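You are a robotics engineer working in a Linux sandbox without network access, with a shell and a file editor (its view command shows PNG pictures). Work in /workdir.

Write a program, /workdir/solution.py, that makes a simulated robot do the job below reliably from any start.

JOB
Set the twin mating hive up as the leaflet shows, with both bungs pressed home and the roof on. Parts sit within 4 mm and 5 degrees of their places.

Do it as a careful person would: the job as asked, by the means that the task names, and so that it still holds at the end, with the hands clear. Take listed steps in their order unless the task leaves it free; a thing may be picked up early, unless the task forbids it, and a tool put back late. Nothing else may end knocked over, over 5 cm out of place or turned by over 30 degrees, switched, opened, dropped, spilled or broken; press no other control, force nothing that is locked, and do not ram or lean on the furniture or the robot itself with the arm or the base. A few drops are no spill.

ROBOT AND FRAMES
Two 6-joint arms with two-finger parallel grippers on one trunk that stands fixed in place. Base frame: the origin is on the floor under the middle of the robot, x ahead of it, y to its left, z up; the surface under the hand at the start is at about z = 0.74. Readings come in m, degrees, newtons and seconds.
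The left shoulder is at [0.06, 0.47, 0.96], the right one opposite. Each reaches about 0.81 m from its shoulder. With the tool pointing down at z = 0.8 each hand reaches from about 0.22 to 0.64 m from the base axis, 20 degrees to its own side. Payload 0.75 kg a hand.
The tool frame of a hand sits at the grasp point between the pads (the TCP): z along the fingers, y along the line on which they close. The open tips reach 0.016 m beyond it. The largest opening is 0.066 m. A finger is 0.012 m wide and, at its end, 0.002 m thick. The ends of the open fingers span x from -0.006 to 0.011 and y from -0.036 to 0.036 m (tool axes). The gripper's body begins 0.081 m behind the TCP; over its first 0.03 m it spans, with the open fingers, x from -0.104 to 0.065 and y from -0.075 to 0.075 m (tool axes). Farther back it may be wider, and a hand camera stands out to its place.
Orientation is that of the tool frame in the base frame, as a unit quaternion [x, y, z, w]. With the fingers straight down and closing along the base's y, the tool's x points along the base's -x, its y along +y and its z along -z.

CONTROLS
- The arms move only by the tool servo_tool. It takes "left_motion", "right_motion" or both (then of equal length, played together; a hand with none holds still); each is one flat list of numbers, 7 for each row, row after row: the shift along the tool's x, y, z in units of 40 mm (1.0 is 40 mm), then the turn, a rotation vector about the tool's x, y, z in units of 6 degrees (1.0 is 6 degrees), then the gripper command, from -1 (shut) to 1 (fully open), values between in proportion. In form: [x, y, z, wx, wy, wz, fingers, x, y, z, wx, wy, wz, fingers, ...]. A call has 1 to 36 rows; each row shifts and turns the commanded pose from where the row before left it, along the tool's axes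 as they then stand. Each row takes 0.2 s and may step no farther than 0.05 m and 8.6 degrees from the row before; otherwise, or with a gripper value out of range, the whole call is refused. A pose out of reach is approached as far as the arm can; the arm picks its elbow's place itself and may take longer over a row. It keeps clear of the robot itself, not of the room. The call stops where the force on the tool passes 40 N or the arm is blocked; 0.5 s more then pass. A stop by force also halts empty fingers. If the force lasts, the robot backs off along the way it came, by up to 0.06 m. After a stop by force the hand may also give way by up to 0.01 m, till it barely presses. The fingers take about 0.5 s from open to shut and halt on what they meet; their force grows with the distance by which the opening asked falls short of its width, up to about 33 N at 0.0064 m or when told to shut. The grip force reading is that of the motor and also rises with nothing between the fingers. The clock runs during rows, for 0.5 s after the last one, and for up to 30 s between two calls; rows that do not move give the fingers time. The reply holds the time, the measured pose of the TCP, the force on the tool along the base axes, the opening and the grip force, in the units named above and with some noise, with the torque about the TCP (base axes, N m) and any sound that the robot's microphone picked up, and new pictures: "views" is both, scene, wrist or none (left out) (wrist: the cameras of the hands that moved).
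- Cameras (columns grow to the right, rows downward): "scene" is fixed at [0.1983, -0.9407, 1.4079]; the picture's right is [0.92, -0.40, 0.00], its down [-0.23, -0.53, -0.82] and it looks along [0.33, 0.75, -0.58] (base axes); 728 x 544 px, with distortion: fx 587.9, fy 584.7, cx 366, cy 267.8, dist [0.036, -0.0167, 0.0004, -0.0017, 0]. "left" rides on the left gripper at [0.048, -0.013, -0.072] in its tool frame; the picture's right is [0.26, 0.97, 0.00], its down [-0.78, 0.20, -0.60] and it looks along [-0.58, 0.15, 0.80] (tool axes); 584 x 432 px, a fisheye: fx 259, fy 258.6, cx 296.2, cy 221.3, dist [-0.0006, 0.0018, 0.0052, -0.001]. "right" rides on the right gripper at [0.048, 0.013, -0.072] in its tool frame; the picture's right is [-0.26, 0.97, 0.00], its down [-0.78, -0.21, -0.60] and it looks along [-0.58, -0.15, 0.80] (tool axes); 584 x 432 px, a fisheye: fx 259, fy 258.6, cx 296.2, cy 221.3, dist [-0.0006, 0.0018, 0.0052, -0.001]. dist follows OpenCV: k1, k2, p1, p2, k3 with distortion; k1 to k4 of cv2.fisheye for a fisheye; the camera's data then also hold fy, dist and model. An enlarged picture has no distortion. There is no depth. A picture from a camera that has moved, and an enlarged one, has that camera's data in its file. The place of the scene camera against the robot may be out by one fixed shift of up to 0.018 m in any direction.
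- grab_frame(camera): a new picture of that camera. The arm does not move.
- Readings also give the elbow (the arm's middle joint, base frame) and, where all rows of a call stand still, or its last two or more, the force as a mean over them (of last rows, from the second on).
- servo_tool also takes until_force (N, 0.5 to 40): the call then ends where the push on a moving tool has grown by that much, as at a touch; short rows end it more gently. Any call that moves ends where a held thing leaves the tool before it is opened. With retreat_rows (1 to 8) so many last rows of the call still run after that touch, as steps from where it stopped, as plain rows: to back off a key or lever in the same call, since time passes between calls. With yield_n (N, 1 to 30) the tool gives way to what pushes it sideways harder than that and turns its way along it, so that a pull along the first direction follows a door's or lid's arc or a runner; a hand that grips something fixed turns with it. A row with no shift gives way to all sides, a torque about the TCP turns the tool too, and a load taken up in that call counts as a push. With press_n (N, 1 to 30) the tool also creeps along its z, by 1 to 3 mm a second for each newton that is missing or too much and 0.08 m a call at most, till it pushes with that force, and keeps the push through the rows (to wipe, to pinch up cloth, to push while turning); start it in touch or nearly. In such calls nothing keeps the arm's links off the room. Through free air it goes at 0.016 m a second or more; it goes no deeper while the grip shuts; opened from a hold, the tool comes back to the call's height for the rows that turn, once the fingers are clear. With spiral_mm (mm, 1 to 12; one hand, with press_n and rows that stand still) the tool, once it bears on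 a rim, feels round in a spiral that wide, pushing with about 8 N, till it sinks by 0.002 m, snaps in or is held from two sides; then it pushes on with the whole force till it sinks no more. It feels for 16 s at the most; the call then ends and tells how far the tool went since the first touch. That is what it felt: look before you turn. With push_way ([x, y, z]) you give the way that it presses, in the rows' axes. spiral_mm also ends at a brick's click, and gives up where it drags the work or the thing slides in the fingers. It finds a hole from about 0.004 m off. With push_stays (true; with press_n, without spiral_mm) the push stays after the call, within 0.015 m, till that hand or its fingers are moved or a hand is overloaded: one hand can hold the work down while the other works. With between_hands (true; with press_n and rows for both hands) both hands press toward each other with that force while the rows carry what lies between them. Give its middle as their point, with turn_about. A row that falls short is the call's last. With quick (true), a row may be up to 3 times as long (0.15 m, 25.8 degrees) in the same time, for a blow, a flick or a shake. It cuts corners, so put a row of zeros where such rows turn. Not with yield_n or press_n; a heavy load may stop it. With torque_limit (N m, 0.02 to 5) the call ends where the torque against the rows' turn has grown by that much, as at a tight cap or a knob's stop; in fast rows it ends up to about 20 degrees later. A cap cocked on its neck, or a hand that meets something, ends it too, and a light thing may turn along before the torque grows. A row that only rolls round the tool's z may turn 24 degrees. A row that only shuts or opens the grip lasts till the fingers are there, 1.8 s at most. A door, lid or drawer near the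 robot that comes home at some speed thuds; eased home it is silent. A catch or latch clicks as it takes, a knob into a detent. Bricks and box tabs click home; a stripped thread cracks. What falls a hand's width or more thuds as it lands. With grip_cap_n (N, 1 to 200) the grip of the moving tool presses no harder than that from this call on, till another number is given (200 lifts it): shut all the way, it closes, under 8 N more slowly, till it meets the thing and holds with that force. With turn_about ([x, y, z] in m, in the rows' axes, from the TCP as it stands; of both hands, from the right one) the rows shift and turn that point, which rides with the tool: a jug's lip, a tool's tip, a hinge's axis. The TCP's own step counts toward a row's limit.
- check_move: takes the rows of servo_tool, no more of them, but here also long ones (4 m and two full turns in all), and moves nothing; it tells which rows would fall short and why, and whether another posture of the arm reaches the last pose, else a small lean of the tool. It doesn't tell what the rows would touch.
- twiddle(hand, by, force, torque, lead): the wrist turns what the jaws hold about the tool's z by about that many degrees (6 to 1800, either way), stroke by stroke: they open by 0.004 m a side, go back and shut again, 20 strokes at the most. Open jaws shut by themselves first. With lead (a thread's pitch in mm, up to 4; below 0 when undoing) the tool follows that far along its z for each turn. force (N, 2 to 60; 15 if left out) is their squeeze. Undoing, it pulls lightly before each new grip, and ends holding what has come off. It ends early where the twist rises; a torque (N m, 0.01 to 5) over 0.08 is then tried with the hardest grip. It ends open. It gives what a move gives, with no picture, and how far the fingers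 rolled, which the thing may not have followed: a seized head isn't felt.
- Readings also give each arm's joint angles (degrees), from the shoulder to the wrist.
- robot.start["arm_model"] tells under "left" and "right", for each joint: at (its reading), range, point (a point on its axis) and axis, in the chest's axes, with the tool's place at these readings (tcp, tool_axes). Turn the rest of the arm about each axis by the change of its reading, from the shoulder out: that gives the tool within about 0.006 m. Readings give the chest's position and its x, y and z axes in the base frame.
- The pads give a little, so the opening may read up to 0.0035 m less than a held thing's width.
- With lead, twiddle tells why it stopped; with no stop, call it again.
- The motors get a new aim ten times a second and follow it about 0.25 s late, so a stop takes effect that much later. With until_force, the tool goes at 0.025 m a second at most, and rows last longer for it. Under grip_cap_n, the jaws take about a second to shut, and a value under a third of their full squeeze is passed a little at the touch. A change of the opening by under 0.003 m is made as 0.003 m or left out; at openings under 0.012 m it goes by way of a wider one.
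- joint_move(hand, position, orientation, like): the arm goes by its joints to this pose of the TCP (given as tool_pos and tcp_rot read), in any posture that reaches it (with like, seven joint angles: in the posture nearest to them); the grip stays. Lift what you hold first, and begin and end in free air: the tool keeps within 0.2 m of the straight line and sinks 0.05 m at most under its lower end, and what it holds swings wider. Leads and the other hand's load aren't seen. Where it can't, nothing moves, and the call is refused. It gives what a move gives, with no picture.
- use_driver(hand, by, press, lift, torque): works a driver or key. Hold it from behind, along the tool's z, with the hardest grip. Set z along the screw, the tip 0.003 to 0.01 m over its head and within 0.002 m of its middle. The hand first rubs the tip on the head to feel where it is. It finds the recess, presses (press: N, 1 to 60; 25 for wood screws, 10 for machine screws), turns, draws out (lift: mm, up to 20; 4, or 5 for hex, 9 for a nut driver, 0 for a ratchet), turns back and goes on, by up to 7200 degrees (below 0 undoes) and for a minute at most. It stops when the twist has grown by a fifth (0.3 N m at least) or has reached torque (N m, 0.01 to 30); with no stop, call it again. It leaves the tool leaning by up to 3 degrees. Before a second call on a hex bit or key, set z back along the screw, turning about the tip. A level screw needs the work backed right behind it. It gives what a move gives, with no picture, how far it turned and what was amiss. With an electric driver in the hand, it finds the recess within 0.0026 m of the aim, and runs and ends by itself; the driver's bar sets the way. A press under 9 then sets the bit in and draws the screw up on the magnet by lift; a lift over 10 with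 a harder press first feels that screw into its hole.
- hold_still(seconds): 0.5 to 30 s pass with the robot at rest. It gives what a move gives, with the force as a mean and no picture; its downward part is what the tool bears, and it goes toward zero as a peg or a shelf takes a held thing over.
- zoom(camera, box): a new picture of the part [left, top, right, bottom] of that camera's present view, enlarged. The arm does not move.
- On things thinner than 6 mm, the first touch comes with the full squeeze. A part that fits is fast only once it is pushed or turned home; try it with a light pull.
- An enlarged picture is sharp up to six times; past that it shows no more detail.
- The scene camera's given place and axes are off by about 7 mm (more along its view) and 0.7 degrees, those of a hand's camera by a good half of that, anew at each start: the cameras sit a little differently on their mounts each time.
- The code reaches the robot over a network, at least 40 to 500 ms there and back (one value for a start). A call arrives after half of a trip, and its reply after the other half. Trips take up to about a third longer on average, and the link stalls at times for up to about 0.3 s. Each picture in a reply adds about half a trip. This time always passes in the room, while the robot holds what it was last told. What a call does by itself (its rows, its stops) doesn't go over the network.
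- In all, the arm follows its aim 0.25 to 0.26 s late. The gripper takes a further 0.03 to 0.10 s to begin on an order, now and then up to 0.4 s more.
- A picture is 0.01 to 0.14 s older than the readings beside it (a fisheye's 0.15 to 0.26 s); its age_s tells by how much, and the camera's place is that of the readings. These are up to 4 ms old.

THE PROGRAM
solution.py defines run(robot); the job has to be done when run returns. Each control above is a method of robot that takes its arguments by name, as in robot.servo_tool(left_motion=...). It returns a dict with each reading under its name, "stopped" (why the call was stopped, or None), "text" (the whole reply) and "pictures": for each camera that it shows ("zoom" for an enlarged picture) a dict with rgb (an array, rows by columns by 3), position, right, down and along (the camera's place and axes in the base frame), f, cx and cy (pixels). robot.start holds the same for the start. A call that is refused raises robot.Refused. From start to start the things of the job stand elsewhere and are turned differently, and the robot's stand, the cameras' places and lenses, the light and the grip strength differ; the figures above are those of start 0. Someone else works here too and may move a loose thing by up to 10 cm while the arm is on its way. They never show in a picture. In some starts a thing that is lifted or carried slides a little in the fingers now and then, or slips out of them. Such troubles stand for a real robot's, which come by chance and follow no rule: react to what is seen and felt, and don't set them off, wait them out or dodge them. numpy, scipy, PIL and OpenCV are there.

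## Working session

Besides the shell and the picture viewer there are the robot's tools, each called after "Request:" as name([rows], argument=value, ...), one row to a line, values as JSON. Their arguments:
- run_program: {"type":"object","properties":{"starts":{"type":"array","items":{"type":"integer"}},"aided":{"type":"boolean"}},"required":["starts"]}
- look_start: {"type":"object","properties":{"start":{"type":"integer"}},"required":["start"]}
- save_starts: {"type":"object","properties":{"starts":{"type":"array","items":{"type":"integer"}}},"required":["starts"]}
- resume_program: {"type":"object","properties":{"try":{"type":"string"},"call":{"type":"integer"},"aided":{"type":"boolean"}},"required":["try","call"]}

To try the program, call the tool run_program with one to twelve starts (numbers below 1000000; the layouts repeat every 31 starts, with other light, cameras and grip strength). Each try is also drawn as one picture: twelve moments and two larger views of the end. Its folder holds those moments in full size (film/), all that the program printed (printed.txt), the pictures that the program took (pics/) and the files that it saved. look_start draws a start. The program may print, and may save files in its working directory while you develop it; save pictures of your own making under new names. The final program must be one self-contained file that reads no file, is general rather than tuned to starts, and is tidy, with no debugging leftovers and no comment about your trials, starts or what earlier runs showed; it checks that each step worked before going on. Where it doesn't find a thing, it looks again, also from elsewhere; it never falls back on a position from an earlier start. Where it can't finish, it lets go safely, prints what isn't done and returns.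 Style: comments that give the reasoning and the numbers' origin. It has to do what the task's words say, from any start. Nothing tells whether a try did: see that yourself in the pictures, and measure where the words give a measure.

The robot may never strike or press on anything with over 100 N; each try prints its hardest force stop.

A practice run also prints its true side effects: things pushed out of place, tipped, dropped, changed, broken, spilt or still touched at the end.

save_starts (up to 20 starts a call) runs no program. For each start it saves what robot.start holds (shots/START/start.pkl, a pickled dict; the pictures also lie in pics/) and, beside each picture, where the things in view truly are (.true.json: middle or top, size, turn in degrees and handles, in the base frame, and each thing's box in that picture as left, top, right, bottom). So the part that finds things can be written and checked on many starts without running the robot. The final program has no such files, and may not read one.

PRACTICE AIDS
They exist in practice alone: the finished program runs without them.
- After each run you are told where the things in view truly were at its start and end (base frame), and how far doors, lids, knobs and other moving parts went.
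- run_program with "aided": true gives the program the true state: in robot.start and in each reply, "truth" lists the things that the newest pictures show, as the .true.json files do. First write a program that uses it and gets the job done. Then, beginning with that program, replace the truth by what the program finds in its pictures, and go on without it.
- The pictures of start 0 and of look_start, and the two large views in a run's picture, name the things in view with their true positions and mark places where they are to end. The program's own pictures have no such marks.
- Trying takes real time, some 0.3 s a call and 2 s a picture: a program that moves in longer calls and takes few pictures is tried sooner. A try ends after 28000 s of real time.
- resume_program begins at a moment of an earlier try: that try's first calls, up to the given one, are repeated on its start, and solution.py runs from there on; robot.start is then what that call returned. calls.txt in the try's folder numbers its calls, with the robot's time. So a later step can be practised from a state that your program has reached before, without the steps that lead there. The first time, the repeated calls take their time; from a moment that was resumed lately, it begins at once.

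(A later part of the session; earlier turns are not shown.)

```bash
cd /workdir && cat src/85_fitting.py
```

```text
# ---------------------------------------------------------------------------------------------
# Setting the parts into the hive.
# ---------------------------------------------------------------------------------------------

# Each part has a narrows on its way down: the height over its seat at which it would first touch,
# the height by which it is through, the level of the edge that has to enter, and how exactly that
# is lined up (mm).
NARROWS = {"divider": (105, 92, 0, 0.8), "feeder": (13, 8, 73, 1), "frame": (13, 8, 83, 1), "slide": (32, 3, 0, 0.8),
           "cover": (4.5, 2, 0, 1), "bung": (6, 3.2, 0, 0.8), "roof": (17, 3, 0, 1.2)}
SETTING_ROOM = 0.009    # plans leave room for the fingers to open this much, about twice what they need
PRESSES = 3             # how often a bung is pressed without a snap


def sweep(offset, radius):
    """Shifts that lead to a place and twice round it."""
    angles = np.linspace(0, 4 * np.pi, 17)[1:, None] if radius else np.zeros((3, 1))
    circle = np.c_[np.cos(angles), np.sin(angles), 0 * angles] * radius * np.minimum(angles / np.pi, 1)
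    return np.vstack([np.outer([1 / 3, 2 / 3, 1], offset), offset + circle, offset])


class Fitter(Handler):
    def __init__(self, robot):
        super().__init__(robot)
        self.regrasps, self.presses, self.snapped = collections.Counter(), collections.Counter(), set()

    # ---- choosing ----

    def setting_costs(self, hand, kind, tools, openings, names, loose=(), leeway=0.0):
        """For each hold the cost of its best free seat, and that seat."""
        # Any turn of a bung is as good as another: its holds cover them all, a single hold needs them all.
        turns = likenesses(kind)[:1 if kind == "bung" and len(tools) > 1 else None]
        seats = [Seat(base, local @ turned) for base, local in self.free_seats(kind) for turned in turns]
        places = [shift(z=DROP[kind]) @ self.seat_pose(seat) for seat in seats]
        costs = np.array([self.rate(hand, M @ tools, openings, HOVER[kind], names, loose, leeway) for M in places])
        return costs.min(0), [seats[index] for index in costs.argmin(0)]

    def values(self, kind, loose=()):
        """For each hand and hold: what it still costs to get a part into a seat; and the best such setting."""
        grips, values, settings = self.grips[kind], {}, []
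        names = [name for name in self.around() if kind_of(name) != kind or name in self.seated]
        tools, openings = grips.tools[grips.fit], grips.widths[grips.fit] + SETTING_ROOM
        for hand in HANDS:
            values[hand] = np.full(len(grips.tools), np.inf)
            costs, seats = self.setting_costs(hand, kind, tools, openings, names, loose)
            values[hand][grips.fit], best = costs, np.argmin(costs)
            settings.append((costs[best], self.seat_pose(seats[best]) @ tools[best], openings[best]))
        if kind == "bung":
            values = {hand: np.resize(value.reshape(len(likenesses(kind)), -1).min(0), len(value))
                      for hand, value in values.items()}
        # It may be handed over up to twice.
        for _ in range(2):
            passed = {hand: (grips.passing_costs + values[OTHER_HAND[hand]] + grips.costs).min(1) for hand in HANDS}
            values = {hand: np.minimum(values[hand], passed[hand]) for hand in HANDS}
        return values, min(settings, key=lambda setting: setting[0])

    def regrasp_costs(self, name, tools, values):
        """What it costs to go on from some holds by putting a part down on the bench first."""
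        grips, costs = self.grips[kind_of(name)], np.full(len(tools), np.inf)
        for tilt in RESTS.get(kind_of(name), ()):
            M = lying(self.nodes[name].shape, turn(0, tilt * DEG))
            onward = min((value + grips.costs)[grips.off_bench(M)].min() for value in values.values())
            costs = np.minimum(costs, onward + np.maximum(-clearance(M @ tools, grips.probes, []), 0) / (3 * MM))
        # The bench may have no spot that helps, so this way is trusted less each time.
        return costs + REGRASP + 6 * self.regrasps[name]

    def fetch(self, kind):
        """Takes a part of a kind, or something that is in its way; False if no hand can reach its seats."""
        values, (cost, *_) = self.values(kind)
        if not np.isfinite(cost):
            cost, tool, opening = self.values(kind, self.loose())[1]
            blockers = self.in_the_way(tool, opening, self.loose())
            if not np.isfinite(cost) or not blockers:
                return False
            self.pick_up_any(blockers)
            return True
        names, plans = [name for name in self.unseated() if kind_of(name) == kind], []
        # One that lies amiss in the hive comes first.
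        amiss = [name for name in names if self.in_hive(name)]
        for name in amiss or names:
            regrasps = self.regrasp_costs(name, self.grips[kind].tools, values)
            onward = {hand: np.minimum(values[hand], regrasps) for hand in HANDS}
            plans.append(self.plan_taking(name, onward, self.loose(name)))
        self.pick_up(min(plans, key=lambda plan: plan.cost))
        return True

    def deliver(self, hand):
        """Sets a held part in its seat, or else brings it into a better hold."""
        arm = self.arms[hand]
        kind, held = kind_of(arm.load), inverse(self.nodes[arm.load].local)
        # A hold never comes out quite as planned, so it is judged more mildly than plans are.
        (cost,), (seat,) = self.setting_costs(hand, kind, held[None], arm.width + 3 * MM, self.around(), leeway=3 * DEG)
        cost += 9 * arm.attempts
        if cost > 8:
            values = self.values(kind)[0]
            passing, (regrasp,) = self.passing_costs(hand, values), self.regrasp_costs(arm.load, held[None], values)
            if passing.min() < min(cost - 3, regrasp):
                return self.pass_on(hand, passing)
            if regrasp < cost or not np.isfinite(cost):
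                self.regrasps[arm.load] += 1
                return self.put_down(hand, values)
        arm.attempts += 1
        self.set_in(hand, arm.load, seat)

    # ---- setting ----

    def off_seat(self, name, seat, M=None):
        """How far a part's middle lies off a seat, and its turn; a bung may be turned any way about its axis."""
        M, centre = inverse(self.pose(seat.base)) @ (self.pose(name) if M is None else M), self.nodes[name].shape.centre
        turned = Rotation.from_matrix(M[:3, :3] @ seat.local[:3, :3].T).as_rotvec()
        return apply(M, centre) - apply(seat.local, centre), turned * [1, 1, kind_of(name) != "bung"]

    def watch(self, hand, name, seat, scene=False):
        """Looks at a held part and its seat together; through the scene camera too where the part hides its seat."""
        bases = sorted({"hive", seat.base}, reverse=True)
        if not self.inspect(hand, name, *bases)["hive"]:
            self.miss_none({"hive": self.look("scene", [*bases, name], self.corners(name, "hive"))["hive"]})
        elif scene:
            self.look("scene", [*bases, name], self.corners(name))
        if np.linalg.norm(self.off_seat(name, seat)[1]) > 13 * DEG:
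            raise Trouble(f"the {name} has turned in the fingers")

    def aim(self, name, seat, height):
        M = shift(z=height) @ self.seat_pose(seat)
        if kind_of(name) == "slide":
            # A slide is lined up a little off the wall.  It then leans its lower edge on the wall,
            # which leads it into the 4 mm slot, and it comes upright as it goes in.
            lean = np.interp(height / MM, (12, 28), (0, 5))
            nearer = np.interp(height / MM, (12, 28, 36, 41), (0, 2, 2, -2.5))
            M = M @ pose(turn(0, lean * DEG), nearer * MM * Y_AXIS)
        return M @ inverse(self.nodes[name].local)

    def line_up(self, hand, name, seat, height, point, within):
        """Moves and looks in turn until a look finds nothing more to correct."""
        for attempt in range(4):
            self.settle(hand, self.aim(name, seat, height), within, point=point)
            self.watch(hand, name, seat, scene=not attempt)
            if self.settle(hand, self.aim(name, seat, height), 1.4 * within, point=point, tries=0, height=7 * MM):
                return

    def lower(self, hand, name, seat, touch, through, point):
        """Lowers a part through a narrows in short steps; if it catches, pushes lightly and sways it into place."""
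        def height():
            return self.miss(hand, self.aim(name, seat, 0), point)[0][2]

        self.glide(hand, self.aim(name, seat, min(touch + 4 * MM, height() - 2 * MM)), CREEP, point)
        self.glide(hand, self.aim(name, seat, max(touch - 4 * MM, 0)), CREEP, point)
        self.anchor(hand)
        stalls = 0
        for _ in range(10):
            before = height()
            if before < through or stalls == 3:
                break
            if before < touch - 2.5 * MM and not stalls:
                lower = max(through - 3.5 * MM, before - 9 * MM)
                self.glide(hand, self.aim(name, seat, lower), CREEP, point, afresh=True)
            else:
                # Under the push the hand follows sideways by only about three quarters.
                off = self.miss(hand, self.aim(name, seat, before), point)[0] * [1, 1, 0]
                self.press(hand, 2, sway=sweep(-1.3 * off, (0, 2, 3.5)[stalls] * MM))
            stalls = 0 if height() < before - 1.2 * MM else stalls + 1
        return height() < through

    def set_in(self, hand, name, seat):
        kind, self.heard = kind_of(name), ""
        self.rest(OTHER_HAND[hand])
        self.travel(hand, self.aim(name, seat, HOVER[kind]))
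        self.watch(hand, name, seat)
        touch, through, level, within = np.array(NARROWS[kind]) * MM
        if DROP[kind]:
            # Up to its lugs a hanging part has 8 mm of room all round.
            self.settle(hand, self.aim(name, seat, HOVER[kind]), 3 * MM, height=0.015)
        for _ in range(3):
            point = apply(self.nodes[name].local, level * UP)
            self.line_up(hand, name, seat, touch + LINE_UP, point, within)
            sunk = self.lower(hand, name, seat, touch, through, point)
            # The hand also sinks where the part turns between the fingers instead of going in.
            self.watch(hand, name, seat, scene=True)
            off, turned = self.off_seat(name, seat)
            highest = off[2] + 0.6 * np.linalg.norm(turned[:2]) * self.nodes[name].shape.radius
            if highest < through + (3 if sunk else 1) * MM:
                break
        else:
            raise Trouble(f"the {name} does not go in")
        if kind == "divider":
            for height in (0.06, 0.03, 0.008):
                self.glide(hand, self.aim(name, seat, height), CREEP, afresh=True)
            self.press(hand, 4, rows=8)
        # Beside a hanging part that has sunk right home, a finger could wedge as it opens.
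        for _ in range(3):
            short = DROP[kind] - self.off_seat(name, seat)[0][2]
            if DROP[kind] and short > DROP[kind] / 2:
                self.glide(hand, shift(z=short) @ self.pose(hand), CREEP)
        self.presses[name] = 0
        self.snapped.discard(name)
        self.assume_seated(name, seat)
        self.let_go(hand, seat.base)
        self.note_snap(name)

    def note_snap(self, name):
        if "snap" in self.heard:
            self.snapped.add(name)

    def press_home(self, name):
        """Pushes on the middle of a bung with shut fingers, as upright as either arm can hold them."""
        tools = leaning(self.rng, 3000) @ pose(p=-FINGERTIP)
        tools[:, :3, 3] += apply(self.pose(name), self.nodes[name].shape.high * UP)
        costs = {hand: self.rate(hand, tools, 0, 0.03, self.around(name)) + 25 * (1 + tools[:, 2, 2])
                 + 0.3 * gap(self.pose(hand), tools)[1] for hand in HANDS}
        hand, self.heard = min(HANDS, key=lambda hand: costs[hand].min()), ""
        if np.isinf(costs[hand].min()):
            raise Trouble(f"no hand can press the {name}")
        self.touch_down(hand, name, inverse(self.pose(name)) @ tools[np.argmin(costs[hand])])
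        self.presses[name] += 1
        self.unchecked.append(name)
        try:
            self.bear_down(hand, 30)        # the firmest push that such a fit may need
        finally:
            self.note_snap(name)
        self.nudge(hand, 0.03 * UP)
        self.set_opening(hand, 0.05)

    # ---- checking ----

    def fits(self, name, seat, M=None):
        """The job allows 4 mm and 5 degrees; the rest is left for the error of seeing."""
        off, turned = self.off_seat(name, seat, M)
        return np.linalg.norm(off) < 3.6 * MM and abs(off[2]) < 3 * MM and np.linalg.norm(turned) < 4 * DEG

    def vote(self, picture, name, seat):
        """1 if a picture shows a part in its seat, -1 if it shows it elsewhere or not at all, 0 if it cannot tell."""
        self.add(name, seat.base, seat.local, SEATED_PLAY, self.nodes[name].shape)
        there = self.match(picture, name)
        if there.count < 25:
            return 0
        # What hangs in the hive does not roll; only its shaded sides would seem to say so.
        play = spread(3, [0.3, 3, 3]) if kind_of(name) in ("divider", "feeder", "frame") else FREE_PLAY
        other = max((self.match(picture, name, scale * play) for scale in (1, 4)),
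                    key=lambda match: match.score if match.count > 0.6 * there.count else -np.inf)
        # A freer fit always scores a little better, so it counts only if the seat leaves edges unexplained.
        better = there.support < 0.85 and other.count > 0.6 * there.count and other.score > there.score + 0.4
        best = other if better else there
        if best.support < SURE:
            return -int(there.count > 60)
        return (1 if best.support > 0.6 else 0) if self.fits(name, seat, best.view @ best.seen) else -1

    def check_seat(self, name):
        """Looks whether a part sits right; where the first pictures do not agree that it does, a close view decides."""
        seat, left, pictures, votes = self.seated[name], self.nodes[name].local, [], []

        def consult(camera):
            pictures.append(self.shoot(camera, self.corners(name) if camera == "scene" else None))
            self.track(pictures[-1], "hive")
            if seat.base != "hive":
                self.track(pictures[-1], seat.base)
            votes.append(self.vote(pictures[-1], name, seat))

        for camera in (*(hand for hand in HANDS if not self.at_rest(hand)), "scene"):
            consult(camera)
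        if min(votes) < 0 or not any(votes):
            self.miss_none(self.look("scene", ["hive"], self.corners("hive")))
            hand = self.close_up(name)
            if hand:
                consult(hand)
                votes[-1] *= 1.5
        good = sum(votes) + 2 * (name in self.snapped) >= 0
        self.add(name, seat.base, *((seat.local, SEATED_PLAY) if good else (left, FREE_PLAY)), self.nodes[name].shape)
        self.nodes[name].play = SEATED_PLAY if good else FREE_PLAY
        seen = [self.track(picture, name) for picture, vote in zip(pictures, votes) if vote > 0 or not good]
        self.unseat(name)
        if good:
            self.seated[name] = seat
        else:
            self.miss_none({name: any(seen)})
            raise Trouble(f"the {name} does not sit right")

    def audit(self, kinds):
        """Looks again at parts that were set before; any that seems amiss is then checked."""
        picture = self.shoot("scene", self.corners("hive"))
        self.miss_none({"hive": self.track(picture, "hive")})
        self.unchecked += [name for name, seat in self.seated.items() if kind_of(name) in kinds
                           and (self.track(picture, name) is False or not self.fits(name, seat))]
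```

```bash
cd /workdir && cat src/80_handling.py
```

```text
# ---------------------------------------------------------------------------------------------
# Taking hold of things, putting them aside, and passing them from hand to hand.  Ways to do so
# are compared by a cost; an easy hold costs about 2.
# ---------------------------------------------------------------------------------------------

BACK_OFF = 0.05             # a hand comes and goes this far along its fingers
LINE_UP = 9 * MM            # the height of a hand is good to about 5 mm
SQUEEZE = 0.005             # the opening may read 3.5 mm less than a held thing's width, known to 1.5 mm
REGRASP, IN_THE_WAY = 16, 25        # putting a thing down to take it anew; putting another aside first
NO_ROOM = 60                        # taking a thing for which the hand reaches no free spot

Plan = collections.namedtuple("Plan", "cost hand name grip tool width")


def leaning(rng, count):
    """Random attitudes of a hand that points down, leaning towards its camera or away from it."""
    return pose(turn(2, rng.uniform(-np.pi, np.pi, count)) @ turn(1, np.pi - rng.uniform(0, 62 * DEG, count))
                @ turn(2, rng.choice((0, np.pi), count) + rng.normal(size=count) * 12 * DEG))


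class Handler(Seeker):
    def __init__(self, robot):
        super().__init__(robot)
        self.grips = {kind: Grips(kind, self.shapes[kind], self.robot_shapes) for kind in PINCHES}
        self.tried, self.keep_clear, self.misses = [], [], collections.Counter()

    # ---- rating holds ----

    def loose(self, *without):
        """The things that could be put aside."""
        return [name for name in self.around(*without) if kind_of(name) in RESTS and name not in self.seated]

    def reach_cost(self, hand, *tools, leeway=0.0):
        """The strain of passing through several stacks of tool poses, one after the other."""
        angles = np.array([solve(stack, hand) for stack in tools])
        swing = abs(angles - angles[0]).max((0, -1))
        return strain(angles, leeway).max(0) + np.where(swing < 60 * DEG, (swing / (40 * DEG)) ** 2, np.inf)

    def rooms_for(self, tools, opening, names):
        """The hand's least clearances from the bench and from some things, on its way to these poses."""
        probes, solids = self.hand_probes(opening), self.solids(names)
        return np.min([clearances(tools @ shift(z=-back), probes, solids) for back in (0, 0.02, BACK_OFF)], axis=0)

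    def opening_for(self, tool, width, names, leeways):
        """The fingers open as far as leaves equal room inside and outside of them."""
        openings = np.minimum(width + np.array(leeways) * MM, FULL_OPENING)
        return max(openings, key=lambda opening: min(self.rooms_for(tool, opening, names).min(), (opening - width) / 2))

    def rate(self, hand, tools, openings, lift, names, loose=(), leeway=0.0):
        """The cost of each tool pose among some things, and of the straight way up from there."""
        cost = self.reach_cost(hand, tools, shift(z=lift) @ tools, tools @ shift(z=-BACK_OFF), leeway=leeway)
        openings = np.broadcast_to(openings, cost.shape)
        movable = np.array([[name in loose] for name in ("bench", *names, "mount")])
        for opening in np.unique(openings[np.isfinite(cost)]):
            some = np.flatnonzero(np.isfinite(cost) & (openings == opening))
            rooms = self.rooms_for(tools[some], opening, names)
            tight, barred = (np.maximum(6 * MM - rooms, 0) / (4 * MM)) ** 2, np.where(movable, IN_THE_WAY, np.inf)
            cost[some] += np.where(rooms > np.where(movable, MM, -2 * MM), tight, barred).sum(0)
        # The hand's camera sees most from above.
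        return cost + 0.5 * (1 - tools[:, 2, 0]) + 0.7 * (1 + tools[:, 2, 2])

    def lift_for(self, name):
        """How far a thing has to rise to be free of all round it."""
        lifts = np.array([0.025, 0.04, 0.06, 0.08, 0.1, 0.12])
        probes = self.load_probes(name, np.eye(4))
        room = clearance(pose(p=np.outer(lifts, UP)) @ self.pose(name), probes, self.solids(self.around(name)))
        return lifts[np.argmax(room > min(0.012, room.max() - MM))]

    def plan_taking(self, name, values=None, loose=()):
        """The best way to take a thing; values tell for each hand what each hold costs from then on."""
        grips, M, lift, plans = self.grips[kind_of(name)], self.pose(name), self.lift_for(name), []
        for hand in HANDS:
            cost = grips.costs + (0 if values is None else values[hand])
            some = np.flatnonzero(np.isfinite(cost))
            openings = grips.widths[some] + 0.01
            cost[some] += self.rate(hand, M @ grips.tools[some], openings, lift, self.around(name), loose)
            # A hold that was used on this thing before has not done the job.
            for plan in self.tried:
                if (plan.hand, plan.name) == (hand, name):
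                    distance, angle = gap(plan.tool, grips.tools)
                    cost += 3 * np.exp(-distance / 0.03 - angle / (30 * DEG))
            best = np.argmin(cost)
            plans.append(Plan(cost[best], hand, name, best, grips.tools[best], grips.widths[best]))
        return min(plans, key=lambda plan: plan.cost)

    def in_the_way(self, tool, opening, loose):
        """The loose things that a hand would touch on its way to a pose; that way is noted to be kept clear."""
        points = apply(np.array([tool, tool @ shift(z=-BACK_OFF)]), self.hand_probes(opening)[:, :3]).reshape(-1, 3)
        blockers = [name for name, room in zip(loose, self.rooms_for(tool, opening, loose)[1:]) if room <= MM]
        if blockers:
            self.keep_clear.append(footprint(points[points[:, 2] < points[:, 2].min() + 0.09]))
        return blockers

    def pick_up(self, plan, pinned=()):
        """Takes a thing as planned, or else the first thing that has to be put aside for that."""
        if not np.isfinite(plan.cost):
            return self.draw_out(plan.name)
        pinned = (*pinned, plan.name)
        blockers = self.in_the_way(self.pose(plan.name) @ plan.tool, plan.width + 0.01, self.loose(*pinned))
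        if blockers and plan.cost >= IN_THE_WAY:
            self.pick_up_any(blockers, pinned)
        else:
            self.take(plan)

    def pick_up_any(self, names, pinned=()):
        self.pick_up(min((self.plan_clearing(name, pinned) for name in names), key=lambda plan: plan.cost), pinned)

    # ---- one hand ----

    def inspect(self, hand, name, *more):
        """Looks through the hand's camera at a thing, and at others if they show."""
        seen = self.look(hand, [*more, name])
        if seen.get("hive") is False and self.look("scene", ["hive"], self.corners("hive"))["hive"]:
            seen["hive"] = None
        self.miss_none(seen)
        return seen

    def miss_none(self, seen):
        gone = [name for name in seen if seen[name] is False and name not in FIXTURES]
        for name in set(gone) & set(self.around()):
            self.lose(name)
        if gone:
            raise Trouble(f"the {gone[0]} is not where it was")

    def neighbours(self, name):
        """What may have been moved into the way, or helps to tell where the hand is."""
        return [other for other in self.unseated() if other != name and self.apart(name, other) < 0.1]

    def reach_for(self, hand, name, tool, width):
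        """Brings the open fingers round a thing, correcting by what the hand's camera shows."""
        def aim(back=0.0):
            return self.pose(name) @ tool @ shift(z=-back)

        def room():
            return self.rooms_for(aim(), self.arms[hand].opening, self.around(name)).min()

        self.set_opening(hand, self.opening_for(aim(), width, self.around(name), (26, 20, 15, 10)))
        self.travel(hand, aim(BACK_OFF))
        aim_before, room_before = aim(), room()
        self.inspect(hand, name, *self.neighbours(name))
        if gap(aim_before, aim())[0] > 0.02:
            raise Trouble(f"the {name} has moved")
        if room() < min(room_before, 0) - 4 * MM:
            raise Trouble(f"something has come too near the {name}")
        self.glide(hand, aim(0.02))
        self.inspect(hand, name)
        self.settle(hand, aim(0.02), 2 * MM)
        self.glide(hand, aim(), CREEP)
        if np.linalg.norm(self.miss(hand, aim())[0]) < 0.012:
            self.settle(hand, aim(), 1.8 * MM, CREEP, tries=3, height=2 * MM)
        if np.linalg.norm(self.miss(hand, aim())[0]) > 6.5 * MM:
            raise Trouble(f"the {hand} hand does not get round the {name}")

    def grip(self, hand, name, grip):
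        """Shuts the fingers on a thing; it then lies centred between them and flat against their pads."""
        arm, grips = self.arms[hand], self.grips[kind_of(name)]
        tool, width = grips.tools[grip], grips.widths[grip]
        self.set_opening(hand, 0)
        if not max(width - SQUEEZE, MM) < arm.opening < width + 3 * MM:
            raise Trouble(f"the {hand} hand missed the {name}")
        about = pose(p=PINCH)
        off = difference(about, inverse(self.pose(hand)) @ self.pose(name) @ tool @ about) * [1, 0, 1, 0, 1, 0]
        held = about @ motion(off) @ inverse(about) @ inverse(tool)
        own = adjoint(inverse(held) @ about)
        self.add(name, hand, held, own @ spread([1.5, 0.5, 1.5], [2, 2.5, 2]) @ own.T, self.nodes[name].shape)
        self.nodes[name].play = own @ spread([3, 0.3, 3], [1.5, 5, 1.5]) @ own.T
        arm.load, arm.width, arm.attempts = name, width, 0

    def take(self, plan):
        hand, lift = plan.hand, self.lift_for(plan.name)
        self.tried.append(plan)
        self.rest(OTHER_HAND[hand])
        self.reach_for(hand, plan.name, plan.tool, plan.width)
        try:
            self.grip(hand, plan.name, plan.grip)
        except Trouble:
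            # The thing is sought anew; if that does not help, it is being seen wrongly.
            self.misses[plan.name] += 1
            self.lose(plan.name, mistaken=self.misses[plan.name] % 2 == 0)
            raise
        self.nudge(hand, lift * UP)
        self.check_load(hand)

    def holds(self, hand):
        arm = self.arms[hand]
        return arm.opening > max(arm.width - SQUEEZE, MM)

    def check_load(self, hand):
        if not self.holds(hand):
            raise Trouble(f"the {self.arms[hand].load} slipped out of the {hand} hand")
        self.inspect(hand, self.arms[hand].load)

    def withdraw(self, hand, opening):
        """Opens the fingers and draws them back along themselves.  If they are caught, they go back and open wider."""
        for wider in (0, 0.008, 0.016):
            self.set_opening(hand, opening + wider)
            start = self.pose(hand)
            self.glide(hand, start @ shift(z=-0.02), CREEP)
            if self.arms[hand].force[2] > CAUGHT or self.miss(hand, start)[0][2] > 0.008:
                break
            self.glide(hand, start, afresh=True)
        else:
            raise Trouble(f"the {hand} hand does not come free")
        self.glide(hand, self.pose(hand) @ shift(z=0.02 - BACK_OFF), afresh=True)
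        self.anchor(hand)

    def let_go(self, hand, parent=None, leeways=(16, 12, 8, 5)):
        arm = self.arms[hand]
        name, arm.load = arm.load, None
        self.attach(name, parent)
        self.loosen(name, spread(1.5, 1.5))
        self.nodes[name].play = FREE_PLAY
        self.level(name)
        self.withdraw(hand, self.opening_for(self.pose(hand), arm.width, self.around(name), leeways))

    # ---- with a fingertip ----

    def touch_down(self, hand, name, tool):
        """Sets the shut fingers down on a thing, at a pose in its frame."""
        self.rest(OTHER_HAND[hand])
        self.set_opening(hand, 0)
        self.travel(hand, shift(z=0.025) @ self.pose(name) @ tool)
        self.inspect(hand, name)
        self.settle(hand, shift(z=LINE_UP) @ self.pose(name) @ tool, 2 * MM, point=FINGERTIP)
        self.glide(hand, self.pose(name) @ tool, CREEP, FINGERTIP)
        self.press(hand, 2, rows=10)

    def stroke_starts(self, name, ways):
        """For each way to draw a thing: a spot for a fingertip, on its top or behind it as a rake, and its cost."""
        rng, shape, M, eye = self.rng, self.nodes[name].shape, self.pose(name), self.middle(name) + UP
        behind = (shape.radius + 0.03) * rng.uniform(size=(len(ways), 1)) ** 2 - 5 * MM
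        aside = rng.normal(size=(len(ways), 1)) * shape.radius / 3
        rays = aside * np.cross(UP, ways) - behind * ways - UP
        nearness, faces = shape.cast(apply(inverse(M), eye), rays @ M[:3, :3])
        spots = eye + rays / np.where(nearness > 0, nearness, 1 / (eye[2] - TABLE_Z))[:, None]
        # The thing stays upright while the finger's push, with its friction, points well inside its foot.
        hull = apply(M, shape.hull)
        foot = footprint(hull[hull[:, 2] < hull[:, 2].min() + 3 * MM])
        aims = np.stack([spots, spots + (spots[:, 2:] - hull[:, 2].min()) * ways], 1)
        tipping = np.maximum(0.01 + ground_gap(foot, footprint(aims[:, :, None])).max(1), 0) / MM
        on_top = np.where(shape.normals[faces] @ M[2, :3] > 0.8, tipping + rng.uniform(0, 6), np.inf)
        # A rake has to come down behind the thing, and to meet it near its middle.
        outside = ground_gap(self.footprint(name), footprint(spots[:, None])) > 0
        raking = np.where(outside, (4 * aside[:, 0] / shape.radius) ** 2, np.inf)
        return spots, np.where(nearness > 0, on_top, raking)

    def draw_out(self, name):
        """Draws a thing that no hand can take over the bench by a fingertip: nearer, and into the open."""
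        others, pulls, plans = self.around(name), 0.08 * COMPASS, []
        swept = np.maximum(self.footprint(name) + pulls @ COMPASS.T, self.footprint(name))
        rooms = np.min([self.bench_gap(swept)] + [ground_gap(swept, self.footprint(other)) for other in others], axis=0)
        for hand in HANDS:
            far = np.linalg.norm((self.middle(name) + pulls - shoulder(hand))[:, :2], axis=1)
            worth = np.clip(0.02 - rooms, 0, 0.04) / 0.005 + far / 0.01
            ways = self.rng.choice(np.argsort(worth)[:len(pulls) // 4], 20000)
            spots, cost = self.stroke_starts(name, COMPASS[ways])
            tools = pose(p=spots + 7 * MM * UP) @ leaning(self.rng, len(spots)) @ pose(p=-FINGERTIP)
            cost += worth[ways] + self.rate(hand, tools, 0, 0.02, self.around(), [name])
            best = np.argsort(cost)[:200]
            tools, some = tools[best], pulls[ways[best]]
            cost = cost[best] + sum(self.rate(hand, pose(p=way) @ tools, 0, 0.02, others) for way in (some / 2, some))
            plans.append((cost.min(), hand, tools[np.argmin(cost)], some[np.argmin(cost)]))
        cost, hand, tool, pull = min(plans, key=lambda plan: plan[0])
        if not np.isfinite(cost):
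            raise Trouble(f"no hand can get at the {name}")
        self.touch_down(hand, name, inverse(self.pose(name)) @ tool)
        self.press(hand, 2, sway=np.outer(np.linspace(0, 1, 20), pull))
        self.nudge(hand, 0.05 * UP)
        self.set_opening(hand, FULL_OPENING)
        self.lose(name)
        self.discover(hand)

    # ---- putting things down ----

    def bench_gap(self, prints):
        """How far footprints stay inside the bench's edges."""
        low, high = self.bench_span()
        return (np.r_[high, -low] - prints[..., ::len(COMPASS) // 4]).min(-1)

    def free_spots(self, name, count=9000):
        """Poses at which a thing can be left, and their costs."""
        kind, shape, rng = kind_of(name), self.nodes[name].shape, self.rng
        others, cells = self.around(name), BENCH_GRID[self.bench_seen]
        zones = np.array([self.footprint(other) for other in others] + [zone - 0.008 for zone in self.keep_clear])
        room = ground_gap(footprint(cells[:, None])[:, None], zones).min(1)
        cells = cells[(room > np.sort(shape.high - shape.low)[1] / 2) & (from_shoulders(cells) < 0.68)]
        R = turn(2, rng.uniform(-np.pi, np.pi, count)) @ turn(0, rng.choice(RESTS.get(kind, (-90, 90)), count) * DEG)
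        spots = np.zeros((0, 4, 4))
        if len(cells):
            spots = lying(shape, R, *(rng.choice(cells, count) - R @ shape.centre).T[:2])
        prints = footprint(apply(spots, shape.hull))
        gaps = np.min([self.bench_gap(prints) + 0.015] + [ground_gap(prints, zone) for zone in zones], axis=0)
        cells = np.rint((apply(spots, shape.samples)[..., :2] - BENCH_GRID[0, 0, :2]) / 0.01).astype(int)
        bare = self.bench_seen[tuple(np.clip(cells, 0, np.array(self.bench_seen.shape) - 1).T)].mean(0)
        good = (gaps > 0.012) & (bare > 0.7)
        spots, costs = spots[good], (np.maximum(0.05 - gaps[good], 0) / 0.016) ** 2
        # One cover also lies well on the battens of the other.
        for other in self.loose(name):
            if kind == kind_of(other) == "cover" and self.pose(other)[2, 3] < TABLE_Z + 3 * MM:
                stacked = self.pose(other) @ standing(0, 0, shape.high[2], np.arange(24) * 15 * DEG)
                prints = footprint(apply(stacked, shape.hull))
                gaps = np.min([ground_gap(prints, zone) for zone in np.delete(zones, others.index(other), 0)], axis=0)
                stacked = stacked[gaps > 0.005]
                spots, costs = np.vstack([spots, stacked]), np.r_[costs, np.full(len(stacked), 5.0)]
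        return spots, costs + np.linalg.norm(spots[:, :2, 3] - self.pose(name)[:2, 3], axis=1) / 0.2

    def plan_clearing(self, name, pinned=()):
        """The best way to take a thing that is only to be put aside."""
        grips, (spots, costs) = self.grips[kind_of(name)], self.free_spots(name)
        some = self.rng.permutation(len(spots))[:300]
        poses = spots[some, None] @ grips.tools
        return self.plan_taking(name, {hand: (strain(solve(poses, hand)) + costs[some, None]).min(0, initial=NO_ROOM)
                                       for hand in HANDS}, self.loose(name, *pinned))

    def choose_spot(self, hand, values):
        """The free spot within the hand's reach from which the thing is best taken again."""
        name = self.arms[hand].load
        grips, (spots, costs) = self.grips[kind_of(name)], self.free_spots(name)
        # A thing that was taken from a higher place may have to drop the last bit, as the hand meets the bench first.
        held, opening = inverse(self.nodes[name].local), self.arms[hand].width + 0.01
        drops = np.clip(-clearance(spots @ held, self.hand_probes(opening), []), 0, 0.025)
        spots[:, 2, 3] += drops
        costs += drops / (3 * MM) + self.rate(hand, spots @ held, opening, 0.04, self.around())
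        order = np.argsort(costs)[:min(400, np.isfinite(costs).sum())]
        spots, costs = spots[order], costs[order]
        if not len(spots):
            raise Trouble(f"there is no room to put the {name} down")
        # First by the arms' reach alone, then exactly for the best few.
        later = np.full(len(spots), 100.0)
        for tilt, taker in itertools.product(np.unique(spots[:, 2, 1].round(1)), HANDS):
            some = np.flatnonzero(spots[:, 2, 1].round(1) == tilt)
            value = grips.costs + (0 if values is None else values[taker])
            holds = np.flatnonzero(grips.off_bench(spots[some[0]]) & np.isfinite(value))
            holds = holds[np.argsort(value[holds] + self.rng.uniform(0, 4, len(holds)))[:120]]
            cost = strain(solve(spots[some, None] @ grips.tools[holds], taker)) + value[holds]
            later[some] = np.minimum(later[some], cost.min(1, initial=np.inf))

        def total(index):
            with self.imagining({name: spots[index]}):
                return costs[index] + min(self.plan_taking(name, values).cost, 100)

        return spots[min(np.argsort(costs + later)[:5], key=total)]

    def put_down(self, hand, values=None):
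        name = self.arms[hand].load
        spot = self.choose_spot(hand, values)

        def aim(height):
            return shift(z=height) @ spot @ inverse(self.nodes[name].local)

        self.rest(OTHER_HAND[hand])
        self.travel(hand, aim(0.04))
        self.inspect(hand, name, *self.neighbours(name))
        self.glide(hand, aim(0.012))
        self.settle(hand, aim(0.012), 4 * MM, tries=2)
        self.glide(hand, aim(0.002), CREEP)
        self.press(hand, 2)
        self.let_go(hand)
        self.inspect(hand, name)

    def put_down_blind(self, hand):
        """Puts down a thing of which it is not known how it lies in the fingers."""
        name = self.arms[hand].load
        tool = self.choose_spot(hand, None) @ inverse(self.nodes[name].local)
        self.travel(hand, shift(z=self.nodes[name].shape.radius) @ tool)
        self.press(hand, 2, rows=30)
        self.let_go(hand, leeways=(30,))
        self.lose(name)

    # ---- two hands ----

    def meeting(self, giver, held, tool):
        """Where in the air a thing is best passed on, and the cost; held and tool are the two holds."""
        count, taker = 4000, OTHER_HAND[giver]
        places = self.rng.uniform((0.26, -0.16, 0.98), (0.42, 0.16, 1.08), (count, 3))
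        given = pose(Rotation.random(count, self.rng).as_matrix(), places)
        M = given @ inverse(held)
        tools = {giver: given, taker: M @ tool}
        cost = sum(self.reach_cost(hand, stack, stack @ shift(z=-BACK_OFF)) + abs(solve(stack, hand)[:, 3:]).sum(1) / 6
                   for hand, stack in tools.items())
        # Each wrist stays on its own side and over the thing, and the thing hangs as upright as it can.
        left, right = (apply(tools[hand], -HAND_LENGTH * UP) for hand in HANDS)
        apart = (left[:, 1] - right[:, 1] > 0.24) & (np.minimum(left, right)[:, 2] > 0.98)
        cost += 1 - M[:, 2, 2] + np.where(apart, 0, np.inf)
        return M[np.argmin(cost)], cost.min()

    def passing_costs(self, giver, values):
        """The cost of handing a thing over, for each hold of the taker's."""
        arm = self.arms[giver]
        grips, held = self.grips[kind_of(arm.load)], inverse(self.nodes[arm.load].local)
        (room,) = grips.beside(held[None], np.array([arm.width]))
        return values[OTHER_HAND[giver]] + grips.costs + passing_cost(room)

    def pass_on(self, giver, costs):
        taker, arm = OTHER_HAND[giver], self.arms[giver]
        name = arm.load
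        grips, held = self.grips[kind_of(name)], inverse(self.nodes[name].local)
        plans = [(*self.meeting(giver, held, grips.tools[grip]), grip) for grip in np.argsort(costs)[:25]]
        M, cost, grip = min(plans, key=lambda plan: plan[1] + costs[plan[2]])
        if not np.isfinite(cost + costs[grip]):
            raise Trouble(f"the {name} cannot be handed over")
        self.rest(taker)
        self.travel(giver, M @ held)
        self.check_load(giver)
        self.reach_for(taker, name, grips.tools[grip], grips.widths[grip])
        self.grip(taker, name, grip)
        arm.load = None
        self.withdraw(giver, arm.width + 0.016)
        self.check_load(taker)
        self.rest(giver)
```

```bash
cd /workdir && cat src/88_siting.py src/90_job.py
```

```text
# ---------------------------------------------------------------------------------------------
# Siting the hive.  Where it stands, the arms may not reach all its seats, above all when its front
# faces away.  It is too heavy for one hand to lift, so it is drawn over the bench by a wall.
# ---------------------------------------------------------------------------------------------

SITE_STEP, SITE_TURN = 0.015, 7.5 * DEG
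BERTH = 0.012           # the moving hive keeps this far from other things
MOVING, CLEARING = 40, 10       # the costs of moving the hive at all, and of each thing put aside for that


class Siter(Fitter):
    def fixed(self):
        return [name for name in self.around("hive") if name not in (*self.loose(), *self.seated)]

    def taking_costs(self, hand, name, names):
        grips = self.grips[kind_of(name)]
        tools = self.pose(name) @ grips.tools
        return grips.costs + self.rate(hand, tools, grips.widths + 0.01, self.lift_for(name), names)

    def entry_costs(self, kind):
        """For each hand and hold: about what it costs to get a part of a kind into it."""
        grips, name = self.grips[kind], next(name for name in self.unseated() if kind_of(name) == kind)
        costs = {hand: self.taking_costs(hand, name, []) for hand in HANDS}
        if kind in RESTS:
            costs = {hand: np.minimum(cost, REGRASP + grips.costs) for hand, cost in costs.items()}
        for _ in range(2):
            costs = {hand: np.minimum(costs[hand], (grips.passing_costs + costs[OTHER_HAND[hand]]).min(1) + grips.costs)
                     for hand in HANDS}
        return costs

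    def building_costs(self, sites):
        """About what it costs to fill all seats, for each of a stack of the hive's poses."""
        total, floor = np.zeros(len(sites)), lying(self.shapes["hive"], np.eye(3))
        parts = [(self.shapes["hive"], floor)]
        for kind, seats in SEATS.items():
            parts += [(self.shapes[kind], floor @ seat) for seat in seats]
            if self.all_seated(kind):
                continue
            grips, entry = self.grips[kind], self.entry_costs(kind)
            usable = grips.fit & grips.off_bench(lying(self.shapes[kind], np.eye(3)))
            probes = self.hand_probes(grips.widths[usable].max() + SETTING_ROOM)
            for index, seat in enumerate(seats, len(parts) - len(seats)):
                tools = (seat @ likenesses(kind)[:2 - (kind == "bung"), None] @ grips.tools[usable]).reshape(-1, 4, 4)
                free = clearance(floor @ shift(z=DROP[kind]) @ tools, probes, parts[:index] + parts[index + 1:]) > -MM
                if kind == "bung":
                    # Upright fingers reach 0.56 m from the shoulder; to press on a bung they had better not lean much.
                    total += (np.maximum(from_shoulders((sites @ seat)[:, :3, 3]) - 0.56, 0) / 0.045) ** 2
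                best = np.full(len(sites), np.inf)
                for hand in HANDS:
                    entries = np.resize(entry[hand][usable], len(tools))
                    holds = np.flatnonzero(free & np.isfinite(entries))
                    holds = holds[::1 + len(holds) // 90]
                    open_sites = np.flatnonzero(np.isfinite(total))
                    poses = sites[open_sites, None] @ tools[holds]
                    # An arm near the end of its reach is coarse, and the hive may yet shift a little.
                    cost = strain(solve(poses, hand))
                    near = np.isfinite(cost)
                    cost[near] = np.maximum(cost[near], strain(solve(shift(z=HOVER[kind]) @ poses[near], hand)))
                    cost = np.where(cost < 2.1, 2 * cost + entries[holds], np.inf)
                    if kind == "slide":
                        near = np.isfinite(cost)
                        room = clearance(poses[near], grips.probes[::3], self.solids(self.fixed()))
                        cost[near] += np.where(room > 0.01, 0, np.inf)
                    best[open_sites] = np.minimum(best[open_sites], cost.min(1, initial=np.inf))
                total += best
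        return total

    def access_gaps(self, name, prints):
        """The room that footprints of the hive leave for a hand that takes a thing or, failing that, touches it."""
        grips = self.grips[kind_of(name)]
        holds = np.vstack([grips.tools[self.taking_costs(hand, name, self.fixed()) < 8] for hand in HANDS])
        tools = self.pose(name) @ holds
        if not len(tools):
            tools = pose(p=self.middle(name) + 0.01 * UP) @ leaning(self.rng, 5000) @ pose(p=-FINGERTIP)
            tools = np.vstack([tools[self.rate(hand, tools, 0, 0.02, self.fixed()) < 8] for hand in HANDS])
        hands = apply(tools[::1 + len(tools) // 20], grips.probes[:, :3])
        gaps = [ground_gap(prints, footprint(points[points[:, 2] < TABLE_Z + (RIM + 20) * MM])) for points in hands]
        return np.max(gaps, axis=0) if gaps else np.ones(len(prints))

    def plan_site(self):
        """The hive's poses on its way to the best site; for each loose thing in that way, how soon it is."""
        M, hull = self.pose("hive"), self.shapes["hive"].hull
        steps = np.stack(np.meshgrid(np.arange(-16, 7), np.arange(-16, 17), np.arange(48), indexing="ij"), -1)
        cells = np.arange(steps.size // 3).reshape(steps.shape[:3])
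        start, steps = cells[16, 16, 0], steps.reshape(-1, 3)
        sites = standing(*(M[:2, 3] + SITE_STEP * steps[:, :2]).T, TABLE_Z, yaw_of(M) + SITE_TURN * steps[:, 2])
        prints = (footprint(hull @ np.swapaxes(sites[:48, :3, :3], 1, 2))[steps[:, 2]]
                  + sites[:, :3, 3].astype(np.float32) @ COMPASS.T)

        def too_near(gaps):
            return gaps < min(BERTH, gaps[start] - MM)

        gaps = [self.bench_gap(prints)] + [ground_gap(prints, self.footprint(name)) for name in self.fixed()]
        barred = np.any([too_near(gap) for gap in gaps], axis=0) | (abs(steps[:, :2] - [-5, 0]) >= [11, 16]).any(1)
        tight = sum((np.maximum(2.5 * BERTH - gap, 0) / BERTH) ** 2 for gap in gaps) / 3
        loose = self.loose()
        covers = np.array([too_near(ground_gap(prints, self.footprint(name))) for name in loose])
        takeable = np.isfinite([self.plan_taking(name, None, self.loose(name)).cost for name in loose])
        prices = np.where(takeable, CLEARING, 15 * CLEARING)
        sources, targets, weights = [], [], []
        for move in itertools.product((-1, 0, 1), repeat=3):
            a, b = cells.ravel(), np.roll(cells, move, (0, 1, 2)).ravel()
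            a, b = a[~barred[a] & ~barred[b]], b[~barred[a] & ~barred[b]]
            sources.append(a)
            targets.append(b)
            weights.append(0.3 * np.linalg.norm(move) + tight[b] + prices @ (covers[:, b] & ~covers[:, a]))
        sources, targets, weights = map(np.concatenate, (sources, targets, weights))
        graph = csr_matrix((weights, (sources, targets)), (cells.size, cells.size))
        distances, previous = dijkstra(graph, indices=start, return_predecessors=True)

        ends = np.flatnonzero(np.isfinite(distances) & (steps % 2 == 0).all(1))
        shuts_in = np.array([self.access_gaps(name, prints[ends]) < 0.005 for name in loose]) & ~covers[:, ends]
        costs = distances[ends] + MOVING * (ends != start) + self.building_costs(sites[ends]) + prices @ shuts_in
        if not np.isfinite(costs.min()):
            raise Trouble("there is no site at which the hive can be built")
        path = [ends[np.argmin(costs)]]
        while path[0] != start:
            path.insert(0, previous[path[0]])
        blockers = {name: np.argmax(covered) if covered.any() else len(path) for name, covered, shut
                    in zip(loose, covers[:, path], shuts_in[:, np.argmin(costs)]) if covered.any() or shut}
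        return sites[path], blockers

    def move_hive(self):
        """Does the next thing to get the hive to a good site; False if it is there."""
        path, blockers = self.plan_site()
        if len(path) == 1:
            return False
        self.keep_clear = list(footprint(apply(path, self.shapes["hive"].hull)) + BERTH)
        plans = [plan for plan in map(self.plan_clearing, blockers) if np.isfinite(plan.cost)]
        if plans:
            self.pick_up(min(plans, key=lambda plan: plan.cost))
        else:
            self.drag(path[:min(blockers.values(), default=len(path))])
        return True

    def drag(self, path):
        """Draws the hive along a path, as far as one hold will do."""
        grips, plans = self.grips["hive"], []
        for hand in HANDS:
            holds, angles = np.arange(len(grips.tools)), solve(path[0] @ grips.tools, hand)
            # Fingers that lean along the wall have a longer hold on it, to turn it by.
            worst = grips.costs + 2 * abs(grips.tools[:, 2, 2] + 0.75)
            for count, M in enumerate(path):
                with self.imagining({"hive": M}):
                    cost = self.rate(hand, M @ grips.tools[holds], 0.03, 0, self.around("hive"))
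                now = solve(M @ grips.tools[holds], hand)
                good = (cost < 6) & (abs(now - angles).max(1) < 35 * DEG)
                holds, angles, worst = holds[good], now[good], worst[good] + cost[good] / len(path)
                if not len(holds):
                    break
                plans.append((worst.min() - 1.5 * count, count, hand, holds[np.argmin(worst)]))
        _, count, hand, grip = min(plans, default=(0, 0, None, None))
        if not count:
            raise Trouble("no hand can move the hive")
        self.rest(OTHER_HAND[hand])
        self.reach_for(hand, "hive", grips.tools[grip], grips.widths[grip])
        self.grip(hand, "hive", grip)
        self.haul(hand, path[1:count + 1])
        self.glide(hand, self.pose(hand), afresh=True)
        self.let_go(hand)
        self.inspect(hand, "hive")

    def haul(self, hand, path):
        """The hive trails the hand by some degrees, so the hand's camera corrects its lead as it goes."""
        node = self.nodes["hive"]
        for index, M in enumerate(path):
            for _ in range(3):
                # The bench sets the height: the hand gives way to it, at a little under its own 1.3 N per mm.
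                aim = M @ inverse(node.local)
                rise = self.miss(hand, aim)[0][2] + 0.5 * MM * self.arms[hand].force[2]
                self.glide(hand, shift(z=rise) @ aim, SLOW, node.local[:3, 3])
                if index % 2 == 0 or index == len(path) - 1:
                    self.loosen("hive", spread(1.5, 1.5))
                    self.check_load(hand)
                distance, angle = gap(self.pose("hive"), M)
                if distance < BERTH and angle < 6 * DEG:
                    break
            else:
                raise Trouble("the hive does not follow the hand")


# ---------------------------------------------------------------------------------------------
# The job.  Each step is chosen afresh from what is believed, so after any trouble the program
# only has to get its hands clear and its belief right again.
# ---------------------------------------------------------------------------------------------

PATIENCE = 40           # steps without a part more in its seat
# Before these parts hide them, and at the end, the parts that may have shifted since are looked at again.
AUDITS = {"cover": ("feeder", "frame"), "roof": ("cover", "bung"), None: ("slide", "roof")}


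class Builder(Siter):
    def __init__(self, robot):
        super().__init__(robot)
        self.sited, self.audits = False, dict(AUDITS)
        # A plan that finds no choice at all ends in one of the last two.
        self.mishaps = Trouble, robot.Refused, ValueError, LookupError

    def next_kind(self):
        return next((kind for kind in SEATS if self.free_seats(kind)), None)

    def needed(self):
        return [name for name in self.missing if name not in (*ROUGH, "slide stand")]

    def step(self):
        """Does the next thing that is to be done; False once there is none."""
        holder, needed = next((hand for hand in HANDS if self.arms[hand].load), None), self.needed()
        unpressed = [name for name in self.seated
                     if kind_of(name) == "bung" and name not in self.snapped and self.presses[name] < PRESSES]
        if needed and not (holder and "hive" in self.things):
            self.seek(needed)
            if self.needed():
                raise Trouble(f"the {self.needed()[0]} is nowhere to be seen")
        elif holder and self.sited and kind_of(self.arms[holder].load) == self.next_kind():
            self.deliver(holder)
        elif holder:
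            self.put_down(holder)
        elif self.unconfirmed:
            self.confirm(next(iter(self.unconfirmed)))
        elif self.unchecked:
            self.check_seat(self.unchecked[0])
        elif unpressed:
            self.press_home(unpressed[0])
        elif self.next_kind() in self.audits:
            for hand in HANDS:
                self.rest(hand)
            self.audit(self.audits.pop(self.next_kind()))
        elif self.next_kind():
            self.keep_clear = []
            self.review([name for name in self.unseated() if name not in FIXTURES])
            if not self.needed():
                self.sited = self.fetch(self.next_kind()) if self.sited else not self.move_hive()
        else:
            return False
        return True

    def refit(self, hand):
        """Finds a thing again that has turned or slid between the fingers."""
        name = self.arms[hand].load
        node, picture, about = self.nodes[name], self.shoot(hand), pose(p=PINCH)
        held, guesses = node.local, []
        for angle in sorted(np.arange(-100, 101, 20) * DEG, key=abs):
            node.local = about @ pose(turn(1, angle)) @ inverse(about) @ held
            match = self.match(picture, name, 6 * node.play)
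            if match.count >= 25 and match.support > SURE:
                guesses.append((match.score - 0.2 * abs(angle), match))
        node.local = held
        if guesses:
            match = max(guesses, key=lambda guess: guess[0])[1]
            node.local = self.nodes[f"{hand} camera"].local @ match.seen
            self.loosen(name, 4 * node.play)
            self.absorb(name, match)
        return bool(guesses)

    def recover(self):
        """Gets the hands clear of everything, and finds out what they still hold."""
        self.note(self.robot.hold_still(seconds=0.6))
        for hand, arm in sorted(self.arms.items(), key=lambda item: item[1].load is not None):
            with contextlib.suppress(*self.mishaps):
                if arm.load and not self.holds(hand):
                    name, arm.load = arm.load, None
                    self.attach(name, None)
                    self.lose(name)
                if arm.load == "hive":
                    self.let_go(hand)
                elif arm.load:
                    known = self.look(hand, [arm.load])[arm.load] is not False or self.refit(hand)
                    self.nudge(hand, UP * (self.lift_for(arm.load) if "hive" in self.things else RIM * MM))
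                    if not known:
                        self.put_down_blind(hand)
                elif not self.at_rest(hand):
                    self.withdraw(hand, max(arm.opening + 0.01, FULL_OPENING * (arm.fingers + 1) / 2))

    def work(self):
        """Goes on step by step until the job is done or stops getting on; returns what was last amiss."""
        best, idle, amiss = 0, 0, None
        while idle < PATIENCE:
            try:
                if not self.step():
                    return None
            except self.mishaps as trouble:
                amiss, idle = str(trouble), idle + 2
                self.recover()
            best, idle = max(best, len(self.seated)), 0 if len(self.seated) > best else idle + 1
        return amiss or "the work did not get on"

    def finish(self):
        """Leaves nothing in the hands and the hands clear."""
        for hand, arm in self.arms.items():
            with contextlib.suppress(*self.mishaps):
                if arm.load:
                    self.put_down(hand)
            # Failing that, the thing is set down on whatever is under it.
            with contextlib.suppress(*self.mishaps):
                if arm.load:
                    for _ in range(4):
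                        self.press(hand, 2, rows=30)
                    self.let_go(hand)
            with contextlib.suppress(*self.mishaps):
                self.rest(hand)


def run(robot):
    builder = Builder(robot)
    builder.survey()
    amiss = builder.work()
    builder.finish()
    if amiss:
        left = [kind for kind in SEATS if not builder.all_seated(kind)]
        print(f"Not done: {amiss}.  Still to be set: {', '.join(left) or 'nothing'}.")
    for name in builder.seated:
        if kind_of(name) == "bung" and name not in builder.snapped:
            print(f"Not sure: {name} was not heard to snap home.")
```

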